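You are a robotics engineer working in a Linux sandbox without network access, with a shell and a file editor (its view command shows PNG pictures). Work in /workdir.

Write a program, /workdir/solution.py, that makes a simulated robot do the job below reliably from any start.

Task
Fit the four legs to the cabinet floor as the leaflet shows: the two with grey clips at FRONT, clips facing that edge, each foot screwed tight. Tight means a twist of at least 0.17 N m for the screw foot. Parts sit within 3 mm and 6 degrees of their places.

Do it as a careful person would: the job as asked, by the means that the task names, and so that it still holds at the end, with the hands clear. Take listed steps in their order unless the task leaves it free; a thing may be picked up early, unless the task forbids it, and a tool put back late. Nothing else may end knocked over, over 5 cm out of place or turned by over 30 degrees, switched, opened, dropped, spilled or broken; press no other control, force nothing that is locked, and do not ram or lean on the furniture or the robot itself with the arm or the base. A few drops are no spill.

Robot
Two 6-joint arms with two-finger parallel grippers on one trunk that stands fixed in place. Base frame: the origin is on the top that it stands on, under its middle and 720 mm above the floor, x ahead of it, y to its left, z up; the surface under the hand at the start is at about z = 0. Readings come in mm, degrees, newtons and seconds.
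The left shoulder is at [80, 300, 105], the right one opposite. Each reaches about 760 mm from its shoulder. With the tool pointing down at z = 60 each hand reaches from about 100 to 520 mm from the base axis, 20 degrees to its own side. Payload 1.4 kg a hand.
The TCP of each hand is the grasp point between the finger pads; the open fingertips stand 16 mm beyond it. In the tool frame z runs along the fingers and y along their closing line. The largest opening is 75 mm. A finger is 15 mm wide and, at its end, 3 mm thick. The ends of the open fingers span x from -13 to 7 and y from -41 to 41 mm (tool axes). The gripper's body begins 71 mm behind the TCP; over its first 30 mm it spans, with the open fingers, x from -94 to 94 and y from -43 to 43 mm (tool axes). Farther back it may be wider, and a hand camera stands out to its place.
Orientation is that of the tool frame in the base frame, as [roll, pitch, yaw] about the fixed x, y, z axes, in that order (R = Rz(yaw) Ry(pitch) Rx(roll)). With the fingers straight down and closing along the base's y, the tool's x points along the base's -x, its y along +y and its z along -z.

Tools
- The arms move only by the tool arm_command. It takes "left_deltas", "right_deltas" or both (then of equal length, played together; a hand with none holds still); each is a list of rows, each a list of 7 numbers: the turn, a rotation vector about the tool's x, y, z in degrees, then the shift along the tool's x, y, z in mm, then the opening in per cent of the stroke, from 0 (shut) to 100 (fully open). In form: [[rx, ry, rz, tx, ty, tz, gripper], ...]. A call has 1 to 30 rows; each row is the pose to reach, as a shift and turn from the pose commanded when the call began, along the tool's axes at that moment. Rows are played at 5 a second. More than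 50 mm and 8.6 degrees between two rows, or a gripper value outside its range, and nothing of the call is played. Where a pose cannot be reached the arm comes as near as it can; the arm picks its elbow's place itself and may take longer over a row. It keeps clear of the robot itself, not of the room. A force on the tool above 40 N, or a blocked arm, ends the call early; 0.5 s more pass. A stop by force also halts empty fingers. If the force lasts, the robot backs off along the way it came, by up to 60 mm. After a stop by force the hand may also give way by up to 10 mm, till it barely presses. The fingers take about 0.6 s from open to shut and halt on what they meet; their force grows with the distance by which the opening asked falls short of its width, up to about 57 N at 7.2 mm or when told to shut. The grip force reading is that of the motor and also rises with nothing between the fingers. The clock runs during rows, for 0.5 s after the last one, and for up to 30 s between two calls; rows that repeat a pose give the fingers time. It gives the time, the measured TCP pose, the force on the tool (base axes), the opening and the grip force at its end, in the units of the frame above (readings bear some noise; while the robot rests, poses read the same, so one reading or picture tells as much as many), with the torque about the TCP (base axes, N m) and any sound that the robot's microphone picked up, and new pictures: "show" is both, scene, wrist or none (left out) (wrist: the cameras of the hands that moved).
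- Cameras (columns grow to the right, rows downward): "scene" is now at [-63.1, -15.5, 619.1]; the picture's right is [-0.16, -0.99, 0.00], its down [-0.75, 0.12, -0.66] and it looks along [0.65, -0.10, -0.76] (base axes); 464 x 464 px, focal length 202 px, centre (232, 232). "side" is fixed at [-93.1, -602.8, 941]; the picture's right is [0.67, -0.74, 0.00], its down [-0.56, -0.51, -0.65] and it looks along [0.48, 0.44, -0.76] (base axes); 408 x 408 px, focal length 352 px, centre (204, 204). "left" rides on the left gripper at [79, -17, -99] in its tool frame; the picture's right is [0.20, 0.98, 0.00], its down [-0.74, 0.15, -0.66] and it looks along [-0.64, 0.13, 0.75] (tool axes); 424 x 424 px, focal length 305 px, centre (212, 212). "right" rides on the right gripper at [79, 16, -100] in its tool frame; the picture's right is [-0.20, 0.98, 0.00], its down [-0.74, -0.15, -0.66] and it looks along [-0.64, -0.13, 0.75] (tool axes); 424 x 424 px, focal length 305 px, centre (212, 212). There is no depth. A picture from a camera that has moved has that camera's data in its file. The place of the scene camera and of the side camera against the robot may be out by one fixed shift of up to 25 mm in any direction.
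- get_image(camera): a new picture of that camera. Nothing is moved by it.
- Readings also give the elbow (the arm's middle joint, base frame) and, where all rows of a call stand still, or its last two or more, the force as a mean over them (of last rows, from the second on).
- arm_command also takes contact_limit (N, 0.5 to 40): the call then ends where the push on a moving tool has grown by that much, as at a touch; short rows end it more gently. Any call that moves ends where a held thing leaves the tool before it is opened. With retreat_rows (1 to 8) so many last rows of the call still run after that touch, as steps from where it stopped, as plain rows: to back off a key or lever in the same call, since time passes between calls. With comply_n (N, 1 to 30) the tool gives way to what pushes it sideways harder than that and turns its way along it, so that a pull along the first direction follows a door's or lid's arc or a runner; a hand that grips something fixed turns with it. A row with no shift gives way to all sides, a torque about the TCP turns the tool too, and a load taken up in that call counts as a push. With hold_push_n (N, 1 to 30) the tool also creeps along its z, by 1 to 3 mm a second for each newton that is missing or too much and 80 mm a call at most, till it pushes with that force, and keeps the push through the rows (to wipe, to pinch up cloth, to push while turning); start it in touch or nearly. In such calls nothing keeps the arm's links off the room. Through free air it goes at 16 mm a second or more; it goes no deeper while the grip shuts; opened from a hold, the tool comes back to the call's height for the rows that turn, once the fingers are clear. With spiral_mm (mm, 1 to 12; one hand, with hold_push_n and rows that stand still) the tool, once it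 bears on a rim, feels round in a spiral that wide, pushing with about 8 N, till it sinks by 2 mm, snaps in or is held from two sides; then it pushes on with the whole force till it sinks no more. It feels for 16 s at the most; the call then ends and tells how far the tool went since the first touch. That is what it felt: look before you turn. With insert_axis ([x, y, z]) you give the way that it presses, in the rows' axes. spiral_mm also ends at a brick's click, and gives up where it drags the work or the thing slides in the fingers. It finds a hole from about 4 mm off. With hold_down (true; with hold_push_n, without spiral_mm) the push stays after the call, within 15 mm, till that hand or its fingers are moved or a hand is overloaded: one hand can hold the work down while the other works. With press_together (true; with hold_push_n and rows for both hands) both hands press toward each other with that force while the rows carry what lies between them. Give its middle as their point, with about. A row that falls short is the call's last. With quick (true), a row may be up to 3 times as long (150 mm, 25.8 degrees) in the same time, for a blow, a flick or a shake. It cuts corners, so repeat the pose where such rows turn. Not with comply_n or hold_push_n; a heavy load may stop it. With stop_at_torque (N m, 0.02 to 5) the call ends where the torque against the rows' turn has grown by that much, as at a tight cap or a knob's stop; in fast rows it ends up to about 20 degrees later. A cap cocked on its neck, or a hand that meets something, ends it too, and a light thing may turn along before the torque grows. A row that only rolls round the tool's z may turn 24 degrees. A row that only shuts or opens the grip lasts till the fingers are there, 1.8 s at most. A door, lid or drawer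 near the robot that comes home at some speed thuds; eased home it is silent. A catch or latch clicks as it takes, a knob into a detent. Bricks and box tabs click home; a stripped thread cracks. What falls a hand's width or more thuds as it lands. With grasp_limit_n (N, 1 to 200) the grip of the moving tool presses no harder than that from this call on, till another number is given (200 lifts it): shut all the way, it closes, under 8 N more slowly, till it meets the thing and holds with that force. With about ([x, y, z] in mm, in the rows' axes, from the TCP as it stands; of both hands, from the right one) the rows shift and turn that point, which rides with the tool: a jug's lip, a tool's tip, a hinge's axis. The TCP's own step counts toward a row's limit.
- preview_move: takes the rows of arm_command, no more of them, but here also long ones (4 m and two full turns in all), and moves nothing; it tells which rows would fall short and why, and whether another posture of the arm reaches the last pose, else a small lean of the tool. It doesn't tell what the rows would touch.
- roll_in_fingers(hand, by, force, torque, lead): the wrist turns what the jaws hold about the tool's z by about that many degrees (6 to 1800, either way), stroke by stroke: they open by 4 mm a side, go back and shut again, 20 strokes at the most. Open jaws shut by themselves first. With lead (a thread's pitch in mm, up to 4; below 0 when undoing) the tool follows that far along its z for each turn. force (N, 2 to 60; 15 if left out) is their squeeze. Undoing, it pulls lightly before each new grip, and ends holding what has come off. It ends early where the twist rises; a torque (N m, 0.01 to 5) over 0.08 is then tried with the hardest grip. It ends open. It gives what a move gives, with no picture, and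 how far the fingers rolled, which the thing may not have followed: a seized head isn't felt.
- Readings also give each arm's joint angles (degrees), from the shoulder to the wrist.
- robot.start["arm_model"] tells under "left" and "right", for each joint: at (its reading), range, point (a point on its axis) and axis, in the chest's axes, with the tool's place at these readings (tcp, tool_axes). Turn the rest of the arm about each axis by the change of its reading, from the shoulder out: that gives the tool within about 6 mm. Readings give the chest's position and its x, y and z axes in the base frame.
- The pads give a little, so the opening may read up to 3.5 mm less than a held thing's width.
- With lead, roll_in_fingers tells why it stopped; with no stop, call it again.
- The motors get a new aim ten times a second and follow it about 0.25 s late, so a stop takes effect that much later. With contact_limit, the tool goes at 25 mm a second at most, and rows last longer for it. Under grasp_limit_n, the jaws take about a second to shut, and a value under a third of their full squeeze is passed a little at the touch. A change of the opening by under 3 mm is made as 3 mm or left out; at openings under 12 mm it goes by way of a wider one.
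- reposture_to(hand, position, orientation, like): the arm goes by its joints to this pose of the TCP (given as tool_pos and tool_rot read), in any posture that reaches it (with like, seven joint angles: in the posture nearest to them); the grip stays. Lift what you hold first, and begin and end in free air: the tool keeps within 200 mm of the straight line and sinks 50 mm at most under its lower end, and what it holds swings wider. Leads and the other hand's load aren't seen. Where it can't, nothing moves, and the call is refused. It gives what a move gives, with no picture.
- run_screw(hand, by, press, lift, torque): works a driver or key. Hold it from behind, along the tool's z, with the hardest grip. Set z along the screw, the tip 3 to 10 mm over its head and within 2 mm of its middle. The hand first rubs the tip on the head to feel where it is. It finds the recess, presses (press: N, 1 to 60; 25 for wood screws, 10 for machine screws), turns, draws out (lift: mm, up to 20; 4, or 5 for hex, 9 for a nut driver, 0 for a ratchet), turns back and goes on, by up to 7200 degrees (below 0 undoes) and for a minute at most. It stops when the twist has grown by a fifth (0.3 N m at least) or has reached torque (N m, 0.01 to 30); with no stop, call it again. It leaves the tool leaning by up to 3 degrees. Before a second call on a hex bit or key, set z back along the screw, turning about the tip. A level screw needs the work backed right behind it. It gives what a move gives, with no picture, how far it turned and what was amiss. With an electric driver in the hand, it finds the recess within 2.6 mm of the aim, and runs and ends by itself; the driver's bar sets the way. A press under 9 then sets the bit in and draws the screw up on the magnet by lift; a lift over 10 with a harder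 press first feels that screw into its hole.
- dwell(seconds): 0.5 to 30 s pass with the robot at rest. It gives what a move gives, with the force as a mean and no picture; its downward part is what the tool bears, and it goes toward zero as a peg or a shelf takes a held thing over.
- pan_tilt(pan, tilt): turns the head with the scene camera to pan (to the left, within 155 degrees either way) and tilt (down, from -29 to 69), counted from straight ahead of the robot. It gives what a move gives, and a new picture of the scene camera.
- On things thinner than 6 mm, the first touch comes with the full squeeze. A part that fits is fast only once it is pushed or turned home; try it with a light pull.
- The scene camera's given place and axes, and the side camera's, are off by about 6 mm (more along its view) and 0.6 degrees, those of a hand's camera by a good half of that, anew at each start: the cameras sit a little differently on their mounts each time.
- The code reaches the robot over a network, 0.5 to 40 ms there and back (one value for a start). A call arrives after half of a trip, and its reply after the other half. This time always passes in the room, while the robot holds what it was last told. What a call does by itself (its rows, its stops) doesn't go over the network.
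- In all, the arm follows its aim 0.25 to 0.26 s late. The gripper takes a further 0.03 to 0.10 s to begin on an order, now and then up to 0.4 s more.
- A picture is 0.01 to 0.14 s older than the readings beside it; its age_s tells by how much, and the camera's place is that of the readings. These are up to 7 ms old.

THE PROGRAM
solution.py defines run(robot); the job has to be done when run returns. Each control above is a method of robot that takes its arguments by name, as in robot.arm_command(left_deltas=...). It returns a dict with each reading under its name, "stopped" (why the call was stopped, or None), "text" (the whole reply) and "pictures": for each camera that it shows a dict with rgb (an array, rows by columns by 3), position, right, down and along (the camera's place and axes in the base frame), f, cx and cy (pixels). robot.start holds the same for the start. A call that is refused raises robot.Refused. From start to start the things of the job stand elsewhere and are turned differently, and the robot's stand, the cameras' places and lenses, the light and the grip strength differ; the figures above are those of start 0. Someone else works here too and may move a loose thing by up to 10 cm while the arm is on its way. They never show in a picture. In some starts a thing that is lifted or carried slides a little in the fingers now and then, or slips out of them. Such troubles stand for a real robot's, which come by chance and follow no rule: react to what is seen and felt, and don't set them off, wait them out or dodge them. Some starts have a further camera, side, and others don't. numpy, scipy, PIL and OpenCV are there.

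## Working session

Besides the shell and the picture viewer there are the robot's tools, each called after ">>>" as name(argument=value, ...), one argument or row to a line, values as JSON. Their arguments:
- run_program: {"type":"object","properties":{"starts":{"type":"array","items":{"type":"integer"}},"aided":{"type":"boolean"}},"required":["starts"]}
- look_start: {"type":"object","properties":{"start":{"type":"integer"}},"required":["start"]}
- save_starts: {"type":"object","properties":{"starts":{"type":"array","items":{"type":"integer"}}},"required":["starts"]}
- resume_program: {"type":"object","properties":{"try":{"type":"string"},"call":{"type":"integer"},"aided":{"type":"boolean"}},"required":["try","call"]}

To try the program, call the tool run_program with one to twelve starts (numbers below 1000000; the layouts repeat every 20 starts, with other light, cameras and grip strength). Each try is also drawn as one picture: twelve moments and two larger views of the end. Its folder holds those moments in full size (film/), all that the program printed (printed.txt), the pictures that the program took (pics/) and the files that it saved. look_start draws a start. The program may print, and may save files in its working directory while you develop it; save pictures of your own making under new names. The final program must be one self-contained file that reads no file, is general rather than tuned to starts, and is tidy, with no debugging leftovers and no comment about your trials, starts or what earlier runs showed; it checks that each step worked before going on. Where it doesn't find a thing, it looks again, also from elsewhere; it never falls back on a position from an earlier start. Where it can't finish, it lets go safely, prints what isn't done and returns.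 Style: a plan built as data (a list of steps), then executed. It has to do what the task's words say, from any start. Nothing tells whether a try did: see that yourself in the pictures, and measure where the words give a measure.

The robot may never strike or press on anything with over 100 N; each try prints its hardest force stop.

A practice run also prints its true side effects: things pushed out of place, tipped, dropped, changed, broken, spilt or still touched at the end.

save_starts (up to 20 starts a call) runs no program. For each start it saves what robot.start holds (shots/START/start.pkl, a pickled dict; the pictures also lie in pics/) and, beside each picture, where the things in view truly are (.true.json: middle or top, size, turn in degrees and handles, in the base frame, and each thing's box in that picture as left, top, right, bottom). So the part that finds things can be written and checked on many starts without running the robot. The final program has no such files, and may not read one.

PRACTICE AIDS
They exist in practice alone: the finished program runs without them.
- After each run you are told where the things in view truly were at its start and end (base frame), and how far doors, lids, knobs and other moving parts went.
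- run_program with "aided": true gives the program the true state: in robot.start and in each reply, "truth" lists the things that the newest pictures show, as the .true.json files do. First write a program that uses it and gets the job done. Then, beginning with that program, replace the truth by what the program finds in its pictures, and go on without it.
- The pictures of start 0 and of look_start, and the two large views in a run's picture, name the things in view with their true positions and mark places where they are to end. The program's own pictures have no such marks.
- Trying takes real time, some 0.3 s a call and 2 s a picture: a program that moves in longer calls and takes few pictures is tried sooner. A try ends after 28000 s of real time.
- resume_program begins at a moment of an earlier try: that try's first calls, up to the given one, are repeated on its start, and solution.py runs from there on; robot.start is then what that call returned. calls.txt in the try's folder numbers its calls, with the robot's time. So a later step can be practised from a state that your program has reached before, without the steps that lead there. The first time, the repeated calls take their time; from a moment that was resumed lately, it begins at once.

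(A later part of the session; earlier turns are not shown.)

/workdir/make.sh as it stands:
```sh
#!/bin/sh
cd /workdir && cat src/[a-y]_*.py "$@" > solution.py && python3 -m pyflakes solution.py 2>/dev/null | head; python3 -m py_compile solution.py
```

>>> run_program(
  starts=[30,33,34,37,38,41,42,44],
  aided=true,
)

```text
start 30: the program ran to its end; ended at 646 s after 265 calls; force stops 0; side effects: none; picture: runs/021_start30/film.png
truly, at the start (base frame, mm): plinth clip leg middle [345.0, 108.0, 57.0], turned -90.0 degrees; plinth clip leg middle [265.0, -257.0, 57.0], turned -90.0 degrees; plain leg middle [425.0, 108.0, 57.0], turned -90.0 degrees; plain leg middle [385.0, -257.0, 57.0], turned -90.0 degrees; screw foot middle [420.0, 186.0, 33.0], turned -90.0 degrees; screw foot middle [400.0, -330.0, 33.0], turned -90.0 degrees; screw foot middle [389.0, 255.0, 33.0], turned -90.0 degrees; screw foot middle [260.0, -330.0, 33.0], turned -90.0 degrees; leg leaflet middle [592.0, -452.0, 133.0], turned -95.0 degrees; cabinet floor panel middle [325.0, -75.0, 32.0], turned -90.0 degrees; leg kit board middle [325.0, -40.0, 13.0], turned -90.0 degrees; vice jaw middle [414.0, 640.0, 93.0], slid to -2.0 (shut -2.0, open 55.0); worktop end piece middle [720.0, 450.0, 194.0], turned 0.0 degrees; vice handle middle [293.0, 640.0, 57.0], turned to 0.0 degrees (shut 0.0, open 4900.0); orange t-shirt middle [77.0, -597.0, 44.0], its own corners (two of the hem, then the upper outer ends) [[-17.0, -605.0, 3.0], [87.0, -579.0, 2.0], [-4.0, -726.0, 12.0], [8.0, -538.0, 1.0]], the middle of its top edge [187.0, -629.0, 5.0], 12% lying open
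truly, at the end (base frame, mm): plinth clip leg middle [245.0, 15.0, 78.0], turned -90.0 degrees; plinth clip leg middle [245.0, -164.0, 78.0], turned -90.0 degrees; plain leg middle [400.0, 15.0, 78.0], turned -90.0 degrees; plain leg middle [400.0, -165.0, 78.0], turned -179.0 degrees; screw foot middle [400.0, 15.0, 136.0], turned -6.0 degrees; screw foot middle [400.0, -165.0, 136.0], turned -58.0 degrees; screw foot middle [250.0, 15.0, 136.0], turned -150.0 degrees; screw foot middle [250.0, -164.0, 136.0], turned -81.0 degrees; cabinet floor panel middle [325.0, -75.0, 32.0], turned -90.0 degrees; leg kit board middle [325.0, -40.0, 13.0], turned -90.0 degrees; leg leaflet middle [592.0, -452.0, 133.0], turned -95.0 degrees; vice handle middle [293.0, 640.0, 57.0], turned to 0.0 degrees (shut 0.0, open 4900.0); vice jaw middle [414.0, 640.0, 93.0], slid to -2.0 (shut -2.0, open 55.0); orange t-shirt middle [77.0, -597.0, 44.0], its own corners (two of the hem, then the upper outer ends) [[-17.0, -605.0, 3.0], [87.0, -579.0, 2.0], [-4.0, -726.0, 12.0], [8.0, -538.0, 1.0]], the middle of its top edge [187.0, -629.0, 5.0], 12% lying open
truly, parts that move: vice jaw slides from -2 (shut) to 55 (open) mm: -2 at the start, -2 to -2 on the way, -2 at the end; vice handle turns from 0 (shut) to 4900 (open) degrees: 0 at the start, 0 to 0 on the way, 0 at the end
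fit the clip leg at the front left: the clip leg slipped out of the left hand
fit the clip leg at the front right: the clip leg slipped out of the right hand
fit the plain leg at the rear right: the plain leg slipped out of the right hand
fit the plain leg at the rear right: the plain leg lies where no hand can take it
fit the plain leg at the rear left: the plain leg slipped out of the left hand
set the foot on the rear left leg: the foot slipped out of the left hand
set the foot on the front left leg: the foot slipped out of the left hand
set the foot on the rear right leg: the foot slipped out of the right hand
set the foot on the front right leg: the foot slipped out of the right hand
All four legs are fitted and their feet are tight.

start 33: the program ran to its end; ended at 840 s after 340 calls; force stops 0; side effects: none; picture: runs/021_start33/film.png
truly, at the start (base frame, mm): plinth clip leg middle [345.0, 108.0, 57.0], turned -90.0 degrees; plinth clip leg middle [265.0, -257.0, 57.0], turned -90.0 degrees; plain leg middle [425.0, 108.0, 57.0], turned -90.0 degrees; plain leg middle [385.0, -257.0, 57.0], turned -90.0 degrees; screw foot middle [420.0, 186.0, 33.0], turned -90.0 degrees; screw foot middle [400.0, -330.0, 33.0], turned -90.0 degrees; screw foot middle [389.0, 255.0, 33.0], turned -90.0 degrees; screw foot middle [260.0, -330.0, 33.0], turned -90.0 degrees; leg leaflet middle [612.0, -439.0, 133.0], turned -90.0 degrees; cabinet floor panel middle [325.0, -75.0, 32.0], turned -90.0 degrees; leg kit board middle [325.0, -40.0, 13.0], turned -90.0 degrees; vice jaw middle [414.0, 640.0, 93.0], slid to -2.0 (shut -2.0, open 55.0); worktop end piece middle [720.0, 450.0, 194.0], turned 0.0 degrees; vice handle middle [293.0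, 640.0, 57.0], turned to 0.0 degrees (shut 0.0, open 4900.0); orange t-shirt middle [77.0, -597.0, 44.0], its own corners (two of the hem, then the upper outer ends) [[-17.0, -605.0, 3.0], [87.0, -579.0, 2.0], [-4.0, -726.0, 12.0], [8.0, -538.0, 1.0]], the middle of its top edge [187.0, -629.0, 5.0], 12% lying open
truly, at the end (base frame, mm): plinth clip leg middle [246.0, 15.0, 78.0], turned -90.0 degrees; plinth clip leg middle [245.0, -165.0, 78.0], turned -90.0 degrees; plain leg middle [400.0, 14.0, 78.0], turned -90.0 degrees; plain leg middle [399.0, -166.0, 78.0], turned -90.0 degrees; screw foot middle [400.0, 14.0, 136.0], turned 166.0 degrees; screw foot middle [399.0, -166.0, 136.0], turned 8.0 degrees; screw foot middle [250.0, 15.0, 136.0], turned -135.0 degrees; screw foot middle [249.0, -165.0, 136.0], turned -135.0 degrees; cabinet floor panel middle [325.0, -75.0, 32.0], turned -90.0 degrees; leg kit board middle [325.0, -40.0, 13.0], turned -90.0 degrees; vice handle middle [293.0, 640.0, 57.0], turned to 0.0 degrees (shut 0.0, open 4900.0); orange t-shirt middle [77.0, -597.0, 44.0], its own corners (two of the hem, then the upper outer ends) [[-17.0, -605.0, 3.0], [87.0, -579.0, 2.0], [-4.0, -726.0, 12.0], [8.0, -538.0, 1.0]], the middle of its top edge [187.0, -629.0, 5.0], 12% lying open; vice jaw middle [414.0, 640.0, 93.0], slid to -2.0 (shut -2.0, open 55.0); leg leaflet middle [612.0, -439.0, 133.0], turned -90.0 degrees
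truly, parts that move: vice jaw slides from -2 (shut) to 55 (open) mm: -2 at the start, -2 to -2 on the way, -2 at the end; vice handle turns from 0 (shut) to 4900 (open) degrees: 0 at the start, 0 to 0 on the way, 0 at the end
fit the clip leg at the front left: the clip leg slipped out of the left hand
fit the clip leg at the front right: the clip leg slipped out of the right hand
fit the plain leg at the rear right: the plain leg slipped out of the right hand
fit the plain leg at the rear left: the plain leg slipped out of the left hand
set the foot on the rear left leg: the foot slipped out of the left hand
set the foot on the front left leg: the foot slipped out of the left hand
set the foot on the rear right leg: the foot slipped out of the right hand
set the foot on the front right leg: the foot slipped out of the right hand
All four legs are fitted and their feet are tight.

start 34: the program ran to its end; ended at 1255 s after 473 calls; force stops 0; side effects: none; picture: runs/021_start34/film.png
truly, at the start (base frame, mm): plinth clip leg middle [345.0, 108.0, 57.0], turned -90.0 degrees; plinth clip leg middle [265.0, -257.0, 57.0], turned -90.0 degrees; plain leg middle [425.0, 108.0, 57.0], turned -90.0 degrees; plain leg middle [385.0, -257.0, 57.0], turned -90.0 degrees; screw foot middle [420.0, 186.0, 33.0], turned -90.0 degrees; screw foot middle [400.0, -330.0, 33.0], turned -90.0 degrees; screw foot middle [389.0, 255.0, 33.0], turned -90.0 degrees; screw foot middle [260.0, -330.0, 33.0], turned -90.0 degrees; leg leaflet middle [597.0, -462.0, 133.0], turned -88.0 degrees; cabinet floor panel middle [325.0, -75.0, 32.0], turned -90.0 degrees; leg kit board middle [325.0, -40.0, 13.0], turned -90.0 degrees; worktop end piece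 middle [720.0, 450.0, 194.0], turned 0.0 degrees; vice handle middle [293.0, 640.0, 57.0], turned to 0.0 degrees (shut 0.0, open 4900.0); fuse box case middle [505.0, -195.0, -229.0], turned -90.0 degrees; fuse box kit board middle [463.0, -195.0, -257.0], turned -90.0 degrees; fuse box cover middle [505.0, 88.0, -240.0], turned -90.0 degrees
truly, at the end (base frame, mm): plinth clip leg middle [246.0, 15.0, 78.0], turned -90.0 degrees; plinth clip leg middle [246.0, -165.0, 78.0], turned -90.0 degrees; plain leg middle [400.0, 15.0, 78.0], turned -180.0 degrees; plain leg middle [401.0, -165.0, 78.0], turned 90.0 degrees; screw foot middle [400.0, 15.0, 136.0], turned 86.0 degrees; screw foot middle [401.0, -165.0, 136.0], turned -47.0 degrees; screw foot middle [250.0, 15.0, 136.0], turned 20.0 degrees; screw foot middle [250.0, -165.0, 136.0], turned 133.0 degrees; cabinet floor panel middle [325.0, -75.0, 32.0], turned -90.0 degrees; vice handle middle [293.0, 640.0, 57.0], turned to 0.0 degrees (shut 0.0, open 4900.0); leg kit board middle [326.0, -40.0, 13.0], turned -90.0 degrees; vice jaw middle [414.0, 640.0, 93.0], slid to -2.0 (shut -2.0, open 55.0); orange t-shirt middle [77.0, -597.0, 44.0], its own corners (two of the hem, then the upper outer ends) [[-17.0, -605.0, 3.0], [87.0, -579.0, 2.0], [-4.0, -727.0, 12.0], [8.0, -538.0, 1.0]], the middle of its top edge [187.0, -629.0, 5.0], 12% lying open; leg leaflet middle [597.0, -462.0, 133.0], turned -88.0 degrees
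truly, parts that move: vice handle turns from 0 (shut) to 4900 (open) degrees: 0 at the start, 0 to 0 on the way, 0 at the end; vice jaw slides from -2 (shut) to 55 (open) mm: -2 at the start, -2 to -2 on the way, -2 at the end
fit the clip leg at the front left: the clip leg slipped out of the left hand
fit the clip leg at the front left: the clip leg lies where no hand can take it
fit the clip leg at the front right: the clip leg slipped out of the right hand
fit the clip leg at the front right: the fingers missed the clip leg
fit the clip leg at the front right: the fingers missed the clip leg
fit the clip leg at the front right: the fingers missed the clip leg
fit the plain leg at the rear right: the plain leg slipped out of the right hand
fit the plain leg at the rear left: the plain leg slipped out of the left hand
set the foot on the rear left leg: the foot slipped out of the left hand
set the foot on the rear left leg: the foot is not where it was
set the foot on the front left leg: the foot slipped out of the left hand
set the foot on the rear right leg: the foot slipped out of the right hand
set the foot on the front right leg: the foot is not where it was
set the foot on the front right leg: the foot slipped out of the right hand
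All four legs are fitted and their feet are tight.

start 37: the program ran to its end; ended at 1308 s after 492 calls; force stops 0; side effects: none; picture: runs/021_start37/film.png
truly, at the start (base frame, mm): plinth clip leg middle [345.0, 108.0, 57.0], turned -90.0 degrees; plinth clip leg middle [265.0, -257.0, 57.0], turned -90.0 degrees; plain leg middle [425.0, 108.0, 57.0], turned -90.0 degrees; plain leg middle [385.0, -257.0, 57.0], turned -90.0 degrees; screw foot middle [420.0, 186.0, 33.0], turned -90.0 degrees; screw foot middle [400.0, -330.0, 33.0], turned -90.0 degrees; screw foot middle [389.0, 255.0, 33.0], turned -90.0 degrees; screw foot middle [260.0, -330.0, 33.0], turned -90.0 degrees; leg leaflet middle [604.0, -438.0, 133.0], turned -94.0 degrees; cabinet floor panel middle [325.0, -75.0, 32.0], turned -90.0 degrees; leg kit board middle [325.0, -40.0, 13.0], turned -90.0 degrees; vice jaw middle [414.0, 640.0, 93.0], slid to -2.0 (shut -2.0, open 55.0); worktop end piece middle [720.0, 450.0, 194.0], turned 0.0 degrees; vice handle middle [293.0, 640.0, 57.0], turned to 0.0 degrees (shut 0.0, open 4900.0); orange t-shirt middle [77.0, -597.0, 44.0], its own corners (two of the hem, then the upper outer ends) [[-17.0, -605.0, 3.0], [87.0, -579.0, 2.0], [-4.0, -726.0, 12.0], [8.0, -538.0, 1.0]], the middle of its top edge [187.0, -629.0, 5.0], 12% lying open
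truly, at the end (base frame, mm): plinth clip leg middle [246.0, 15.0, 78.0], turned -90.0 degrees; plinth clip leg middle [245.0, -166.0, 78.0], turned -90.0 degrees; plain leg middle [400.0, 15.0, 78.0], turned -180.0 degrees; plain leg middle [400.0, -165.0, 78.0], turned 90.0 degrees; screw foot middle [400.0, 15.0, 136.0], turned 171.0 degrees; screw foot middle [400.0, -165.0, 136.0], turned -126.0 degrees; screw foot middle [250.0, 15.0, 136.0], turned -52.0 degrees; screw foot middle [250.0, -166.0, 136.0], turned -151.0 degrees; cabinet floor panel middle [325.0, -75.0, 32.0], turned -90.0 degrees; leg kit board middle [325.0, -40.0, 13.0], turned -90.0 degrees; vice handle middle [293.0, 640.0, 57.0], turned to 0.0 degrees (shut 0.0, open 4900.0); leg leaflet middle [604.0, -438.0, 133.0], turned -94.0 degrees; vice jaw middle [414.0, 640.0, 93.0], slid to -2.0 (shut -2.0, open 55.0); orange t-shirt middle [62.0, -593.0, 38.0], its own corners (two of the hem, then the upper outer ends) [[-18.0, -606.0, 2.0], [85.0, -579.0, 2.0], [-3.0, -727.0, 12.0], [6.0, -538.0, 1.0]], the middle of its top edge [188.0, -629.0, 4.0], 13% lying open
truly, parts that move: vice jaw slides from -2 (shut) to 55 (open) mm: -2 at the start, -2 to -2 on the way, -2 at the end; vice handle turns from 0 (shut) to 4900 (open) degrees: 0 at the start, 0 to 0 on the way, 0 at the end
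fit the clip leg at the front left: the clip leg slipped out of the left hand
fit the clip leg at the front left: the clip leg slipped out of the left hand
fit the clip leg at the front right: the clip leg slipped out of the right hand
fit the clip leg at the front right: the fingers missed the clip leg
fit the plain leg at the rear right: the plain leg slipped out of the right hand
fit the plain leg at the rear left: the plain leg slipped out of the left hand
set the foot on the rear left leg: the foot slipped out of the left hand
set the foot on the rear left leg: the foot is not where it was
set the foot on the front left leg: the foot slipped out of the left hand
set the foot on the rear right leg: the foot slipped out of the right hand
set the foot on the rear right leg: the foot slipped out of the right hand
set the foot on the front right leg: the foot slipped out of the right hand
set the foot on the front right leg: the foot slipped out of the right hand
All four legs are fitted and their feet are tight.

start 38: the program ran to its end; ended at 1479 s after 536 calls; force stops 0; side effects: none; picture: runs/021_start38/film.png
truly, at the start (base frame, mm): plinth clip leg middle [345.0, 108.0, 57.0], turned -90.0 degrees; plinth clip leg middle [265.0, -257.0, 57.0], turned -90.0 degrees; plain leg middle [425.0, 108.0, 57.0], turned -90.0 degrees; plain leg middle [385.0, -257.0, 57.0], turned -90.0 degrees; screw foot middle [420.0, 186.0, 33.0], turned -90.0 degrees; screw foot middle [400.0, -330.0, 33.0], turned -90.0 degrees; screw foot middle [389.0, 255.0, 33.0], turned -90.0 degrees; screw foot middle [260.0, -330.0, 33.0], turned -90.0 degrees; leg leaflet middle [593.0, -435.0, 133.0], turned -95.0 degrees; cabinet floor panel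 middle [325.0, -75.0, 32.0], turned -90.0 degrees; leg kit board middle [325.0, -40.0, 13.0], turned -90.0 degrees; vice jaw middle [414.0, 640.0, 93.0], slid to -2.0 (shut -2.0, open 55.0); worktop end piece middle [720.0, 450.0, 194.0], turned 0.0 degrees; vice handle middle [293.0, 640.0, 57.0], turned to 0.0 degrees (shut 0.0, open 4900.0); orange t-shirt middle [77.0, -597.0, 44.0], its own corners (two of the hem, then the upper outer ends) [[-17.0, -605.0, 3.0], [87.0, -579.0, 2.0], [-4.0, -726.0, 12.0], [8.0, -538.0, 1.0]], the middle of its top edge [187.0, -629.0, 5.0], 12% lying open
truly, at the end (base frame, mm): plinth clip leg middle [245.0, 15.0, 78.0], turned -90.0 degrees; plinth clip leg middle [245.0, -165.0, 78.0], turned -90.0 degrees; plain leg middle [400.0, 15.0, 78.0], turned 180.0 degrees; plain leg middle [400.0, -165.0, 78.0], turned -90.0 degrees; screw foot middle [400.0, 15.0, 136.0], turned -114.0 degrees; screw foot middle [400.0, -165.0, 136.0], turned -3.0 degrees; screw foot middle [250.0, 15.0, 136.0], turned -177.0 degrees; screw foot middle [250.0, -165.0, 136.0], turned -175.0 degrees; cabinet floor panel middle [325.0, -75.0, 32.0], turned -90.0 degrees; leg leaflet middle [593.0, -435.0, 133.0], turned -95.0 degrees; vice handle middle [293.0, 640.0, 57.0], turned to 0.0 degrees (shut 0.0, open 4900.0); leg kit board middle [325.0, -40.0, 13.0], turned -90.0 degrees; vice jaw middle [414.0, 640.0, 93.0], slid to -2.0 (shut -2.0, open 55.0); orange t-shirt middle [77.0, -597.0, 44.0], its own corners (two of the hem, then the upper outer ends) [[-17.0, -605.0, 3.0], [87.0, -579.0, 2.0], [-4.0, -726.0, 12.0], [8.0, -538.0, 1.0]], the middle of its top edge [187.0, -629.0, 5.0], 12% lying open
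truly, parts that move: vice jaw slides from -2 (shut) to 55 (open) mm: -2 at the start, -2 to -2 on the way, -2 at the end; vice handle turns from 0 (shut) to 4900 (open) degrees: 0 at the start, 0 to 0 on the way, 0 at the end
fit the clip leg at the front left: the clip leg slipped out of the left hand
fit the clip leg at the front left: the clip leg is not where it was
fit the clip leg at the front right: the clip leg slipped out of the right hand
fit the plain leg at the rear right: the plain leg slipped out of the right hand
fit the plain leg at the rear left: the plain leg slipped out of the left hand
set the foot on the rear left leg: the foot is not where it was
set the foot on the rear left leg: the foot slipped out of the left hand
set the foot on the rear left leg: the right arm has no clear way
set the foot on the rear left leg: the foot is not where it was
set the foot on the front left leg: the foot slipped out of the left hand
set the foot on the rear right leg: the foot slipped out of the right hand
set the foot on the front right leg: the foot slipped out of the right hand
All four legs are fitted and their feet are tight.

start 41: the program ran to its end; ended at 1003 s after 404 calls; force stops 0; side effects: none; picture: runs/021_start41/film.png
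truly, at the start (base frame, mm): plinth clip leg middle [345.0, 58.0, 57.0], turned -90.0 degrees; plinth clip leg middle [265.0, -307.0, 57.0], turned -90.0 degrees; plain leg middle [425.0, 58.0, 57.0], turned -90.0 degrees; plain leg middle [385.0, -307.0, 57.0], turned -90.0 degrees; screw foot middle [420.0, 136.0, 33.0], turned -90.0 degrees; screw foot middle [400.0, -380.0, 33.0], turned -90.0 degrees; screw foot middle [389.0, 205.0, 33.0], turned -90.0 degrees; screw foot middle [260.0, -380.0, 33.0], turned -90.0 degrees; cabinet floor panel middle [325.0, -125.0, 32.0], turned -90.0 degrees; leg kit board middle [325.0, -90.0, 13.0], turned -90.0 degrees; leg leaflet middle [574.0, -504.0, 133.0], turned -90.0 degrees; vice jaw middle [414.0, 590.0, 93.0], slid to -2.0 (shut -2.0, open 55.0); vice handle middle [293.0, 590.0, 57.0], turned to 0.0 degrees (shut 0.0, open 4900.0); worktop end piece middle [720.0, 400.0, 194.0], turned 0.0 degrees
truly, at the end (base frame, mm): plinth clip leg middle [246.0, -35.0, 78.0], turned -90.0 degrees; plinth clip leg middle [245.0, -215.0, 78.0], turned -90.0 degrees; plain leg middle [400.0, -36.0, 78.0], turned 0.0 degrees; plain leg middle [399.0, -216.0, 78.0], turned -90.0 degrees; screw foot middle [400.0, -36.0, 136.0], turned -104.0 degrees; screw foot middle [399.0, -216.0, 136.0], turned -64.0 degrees; screw foot middle [250.0, -35.0, 136.0], turned 164.0 degrees; screw foot middle [250.0, -215.0, 136.0], turned -110.0 degrees; cabinet floor panel middle [325.0, -125.0, 32.0], turned -90.0 degrees; vice handle middle [293.0, 590.0, 57.0], turned to 0.0 degrees (shut 0.0, open 4900.0); leg kit board middle [325.0, -90.0, 13.0], turned -90.0 degrees; vice jaw middle [414.0, 590.0, 93.0], slid to -2.0 (shut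 -2.0, open 55.0); leg leaflet middle [574.0, -504.0, 133.0], turned -90.0 degrees; orange t-shirt middle [83.0, -642.0, 36.0], its own corners (two of the hem, then the upper outer ends) [[-17.0, -655.0, 2.0], [88.0, -628.0, 2.0], [7.0, -781.0, 12.0], [7.0, -588.0, 1.0]], the middle of its top edge [191.0, -682.0, 4.0], 13% lying open
truly, parts that move: vice jaw slides from -2 (shut) to 55 (open) mm: -2 at the start, -2 to -2 on the way, -2 at the end; vice handle turns from 0 (shut) to 4900 (open) degrees: 0 at the start, 0 to 0 on the way, 0 at the end
fit the clip leg at the front left: the clip leg slipped out of the left hand
fit the clip leg at the front left: the clip leg slipped out of the left hand
fit the clip leg at the front left: the left arm has no clear way
fit the clip leg at the front left: the clip leg cannot be fitted from this grasp
fit the clip leg at the front right: the clip leg slipped out of the right hand
fit the clip leg at the front right: the clip leg slipped out of the right hand
fit the plain leg at the rear right: the plain leg slipped out of the right hand
fit the plain leg at the rear right: the plain leg does not go in
fit the plain leg at the rear left: the plain leg slipped out of the right hand
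set the foot on the rear left leg: the foot slipped out of the right hand
set the foot on the front left leg: the foot slipped out of the left hand
set the foot on the rear right leg: the foot slipped out of the right hand
set the foot on the front right leg: the foot slipped out of the right hand
set the foot on the front right leg: the foot cannot be fitted from this grasp
All four legs are fitted and their feet are tight.

start 42: the program ran to its end; ended at 858 s after 352 calls; force stops 0; side effects: none; picture: runs/021_start42/film.png
truly, at the start (base frame, mm): plinth clip leg middle [345.0, 108.0, 57.0], turned -90.0 degrees; plinth clip leg middle [265.0, -257.0, 57.0], turned -90.0 degrees; plain leg middle [425.0, 108.0, 57.0], turned -90.0 degrees; plain leg middle [385.0, -257.0, 57.0], turned -90.0 degrees; screw foot middle [420.0, 186.0, 33.0], turned -90.0 degrees; screw foot middle [400.0, -330.0, 33.0], turned -90.0 degrees; screw foot middle [389.0, 255.0, 33.0], turned -90.0 degrees; screw foot middle [260.0, -330.0, 33.0], turned -90.0 degrees; leg leaflet middle [586.0, -453.0, 133.0], turned -89.0 degrees; cabinet floor panel middle [325.0, -75.0, 32.0], turned -90.0 degrees; leg kit board middle [325.0, -40.0, 13.0], turned -90.0 degrees; vice jaw middle [414.0, 640.0, 93.0], slid to -2.0 (shut -2.0, open 55.0); worktop end piece middle [720.0, 450.0, 194.0], turned 0.0 degrees; vice handle middle [293.0, 640.0, 57.0], turned to 0.0 degrees (shut 0.0, open 4900.0); orange t-shirt middle [77.0, -597.0, 44.0], its own corners (two of the hem, then the upper outer ends) [[-17.0, -605.0, 3.0], [87.0, -579.0, 2.0], [-4.0, -726.0, 12.0], [8.0, -538.0, 1.0]], the middle of its top edge [187.0, -629.0, 5.0], 12% lying open
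truly, at the end (base frame, mm): plinth clip leg middle [245.0, 15.0, 78.0], turned -90.0 degrees; plinth clip leg middle [245.0, -165.0, 78.0], turned -90.0 degrees; plain leg middle [400.0, 15.0, 78.0], turned 91.0 degrees; plain leg middle [400.0, -165.0, 78.0], turned -180.0 degrees; screw foot middle [400.0, 15.0, 136.0], turned -44.0 degrees; screw foot middle [400.0, -165.0, 136.0], turned -16.0 degrees; screw foot middle [250.0, 15.0, 136.0], turned -165.0 degrees; screw foot middle [250.0, -165.0, 136.0], turned -34.0 degrees; cabinet floor panel middle [325.0, -75.0, 32.0], turned -90.0 degrees; vice handle middle [293.0, 640.0, 57.0], turned to 0.0 degrees (shut 0.0, open 4900.0); leg kit board middle [325.0, -40.0, 13.0], turned -90.0 degrees; leg leaflet middle [586.0, -453.0, 133.0], turned -89.0 degrees; vice jaw middle [414.0, 640.0, 93.0], slid to -2.0 (shut -2.0, open 55.0); orange t-shirt middle [77.0, -597.0, 44.0], its own corners (two of the hem, then the upper outer ends) [[-17.0, -605.0, 3.0], [87.0, -579.0, 2.0], [-4.0, -726.0, 12.0], [8.0, -538.0, 1.0]], the middle of its top edge [187.0, -629.0, 5.0], 12% lying open
truly, parts that move: vice jaw slides from -2 (shut) to 55 (open) mm: -2 at the start, -2 to -2 on the way, -2 at the end; vice handle turns from 0 (shut) to 4900 (open) degrees: 0 at the start, 0 to 0 on the way, 0 at the end
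fit the clip leg at the front left: the clip leg slipped out of the left hand
fit the clip leg at the front right: the clip leg slipped out of the right hand
fit the plain leg at the rear right: the plain leg slipped out of the right hand
fit the plain leg at the rear left: the plain leg slipped out of the left hand
set the foot on the rear left leg: the foot slipped out of the left hand
set the foot on the front left leg: the foot slipped out of the left hand
set the foot on the rear right leg: the foot slipped out of the right hand
set the foot on the front right leg: the foot slipped out of the right hand
All four legs are fitted and their feet are tight.

start 44: the program ran to its end; ended at 896 s after 370 calls; force stops 0; side effects: none; picture: runs/021_start44/film.png
truly, at the start (base frame, mm): plinth clip leg middle [345.0, 108.0, 57.0], turned -90.0 degrees; plinth clip leg middle [265.0, -257.0, 57.0], turned -90.0 degrees; plain leg middle [425.0, 108.0, 57.0], turned -90.0 degrees; plain leg middle [385.0, -257.0, 57.0], turned -90.0 degrees; screw foot middle [420.0, 186.0, 33.0], turned -90.0 degrees; screw foot middle [400.0, -330.0, 33.0], turned -90.0 degrees; screw foot middle [389.0, 255.0, 33.0], turned -90.0 degrees; screw foot middle [260.0, -330.0, 33.0], turned -90.0 degrees; leg leaflet middle [587.0, -455.0, 133.0], turned -93.0 degrees; cabinet floor panel middle [325.0, -75.0, 32.0], turned -90.0 degrees; leg kit board middle [325.0, -40.0, 13.0], turned -90.0 degrees; vice jaw middle [414.0, 640.0, 93.0], slid to -2.0 (shut -2.0, open 55.0); worktop end piece middle [720.0, 450.0, 194.0], turned 0.0 degrees; vice handle middle [293.0, 640.0, 57.0], turned to 0.0 degrees (shut 0.0, open 4900.0); orange t-shirt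 middle [77.0, -597.0, 44.0], its own corners (two of the hem, then the upper outer ends) [[-17.0, -605.0, 3.0], [87.0, -579.0, 2.0], [-4.0, -726.0, 12.0], [8.0, -538.0, 1.0]], the middle of its top edge [187.0, -629.0, 5.0], 12% lying open
truly, at the end (base frame, mm): plinth clip leg middle [246.0, 15.0, 78.0], turned -90.0 degrees; plinth clip leg middle [246.0, -165.0, 78.0], turned -90.0 degrees; plain leg middle [401.0, 15.0, 78.0], turned 90.0 degrees; plain leg middle [401.0, -165.0, 78.0], turned -179.0 degrees; screw foot middle [401.0, 15.0, 136.0], turned -9.0 degrees; screw foot middle [401.0, -165.0, 136.0], turned -145.0 degrees; screw foot middle [250.0, 15.0, 136.0], turned 159.0 degrees; screw foot middle [251.0, -165.0, 136.0], turned -139.0 degrees; cabinet floor panel middle [325.0, -75.0, 32.0], turned -90.0 degrees; leg kit board middle [325.0, -40.0, 13.0], turned -90.0 degrees; vice handle middle [293.0, 640.0, 57.0], turned to 0.0 degrees (shut 0.0, open 4900.0); leg leaflet middle [587.0, -455.0, 133.0], turned -93.0 degrees; vice jaw middle [414.0, 640.0, 93.0], slid to -2.0 (shut -2.0, open 55.0); orange t-shirt middle [77.0, -598.0, 44.0], its own corners (two of the hem, then the upper outer ends) [[-17.0, -605.0, 3.0], [87.0, -579.0, 2.0], [-4.0, -726.0, 12.0], [8.0, -538.0, 1.0]], the middle of its top edge [187.0, -629.0, 5.0], 12% lying open
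truly, parts that move: vice jaw slides from -2 (shut) to 55 (open) mm: -2 at the start, -2 to -2 on the way, -2 at the end; vice handle turns from 0 (shut) to 4900 (open) degrees: 0 at the start, 0 to 0 on the way, 0 at the end
fit the clip leg at the front left: the clip leg slipped out of the left hand
fit the clip leg at the front right: the clip leg slipped out of the right hand
fit the clip leg at the front right: the fingers missed the clip leg
fit the plain leg at the rear right: the plain leg slipped out of the right hand
fit the plain leg at the rear right: the plain leg does not go in
fit the plain leg at the rear left: the plain leg slipped out of the left hand
set the foot on the rear left leg: the foot slipped out of the left hand
set the foot on the front left leg: the foot slipped out of the left hand
set the foot on the rear right leg: the foot slipped out of the right hand
set the foot on the front right leg: the foot slipped out of the right hand
All four legs are fitted and their feet are tight.
```

```bash
cd /workdir && ./make.sh && wc -l solution.py && awk 'length>120' solution.py | head && grep -n -i -E "open\(|pickle|json|truth|trial|start [0-9]|debug|TODO" solution.py | head -20; python3 -m pyflakes solution.py 2>&1 | head
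```

```text
1741 solution.py
643:        trials = afloat(pivots @ nudge(steps) @ inverse(pivots) @ frames)
644:        scores = covered(views, evidence, part, trials.reshape(-1, 4, 4)).reshape(trials.shape[:2])
645:        frames = trials[scores.argmax(0), np.arange(len(frames))]
python3.13: No module named pyflakes
```

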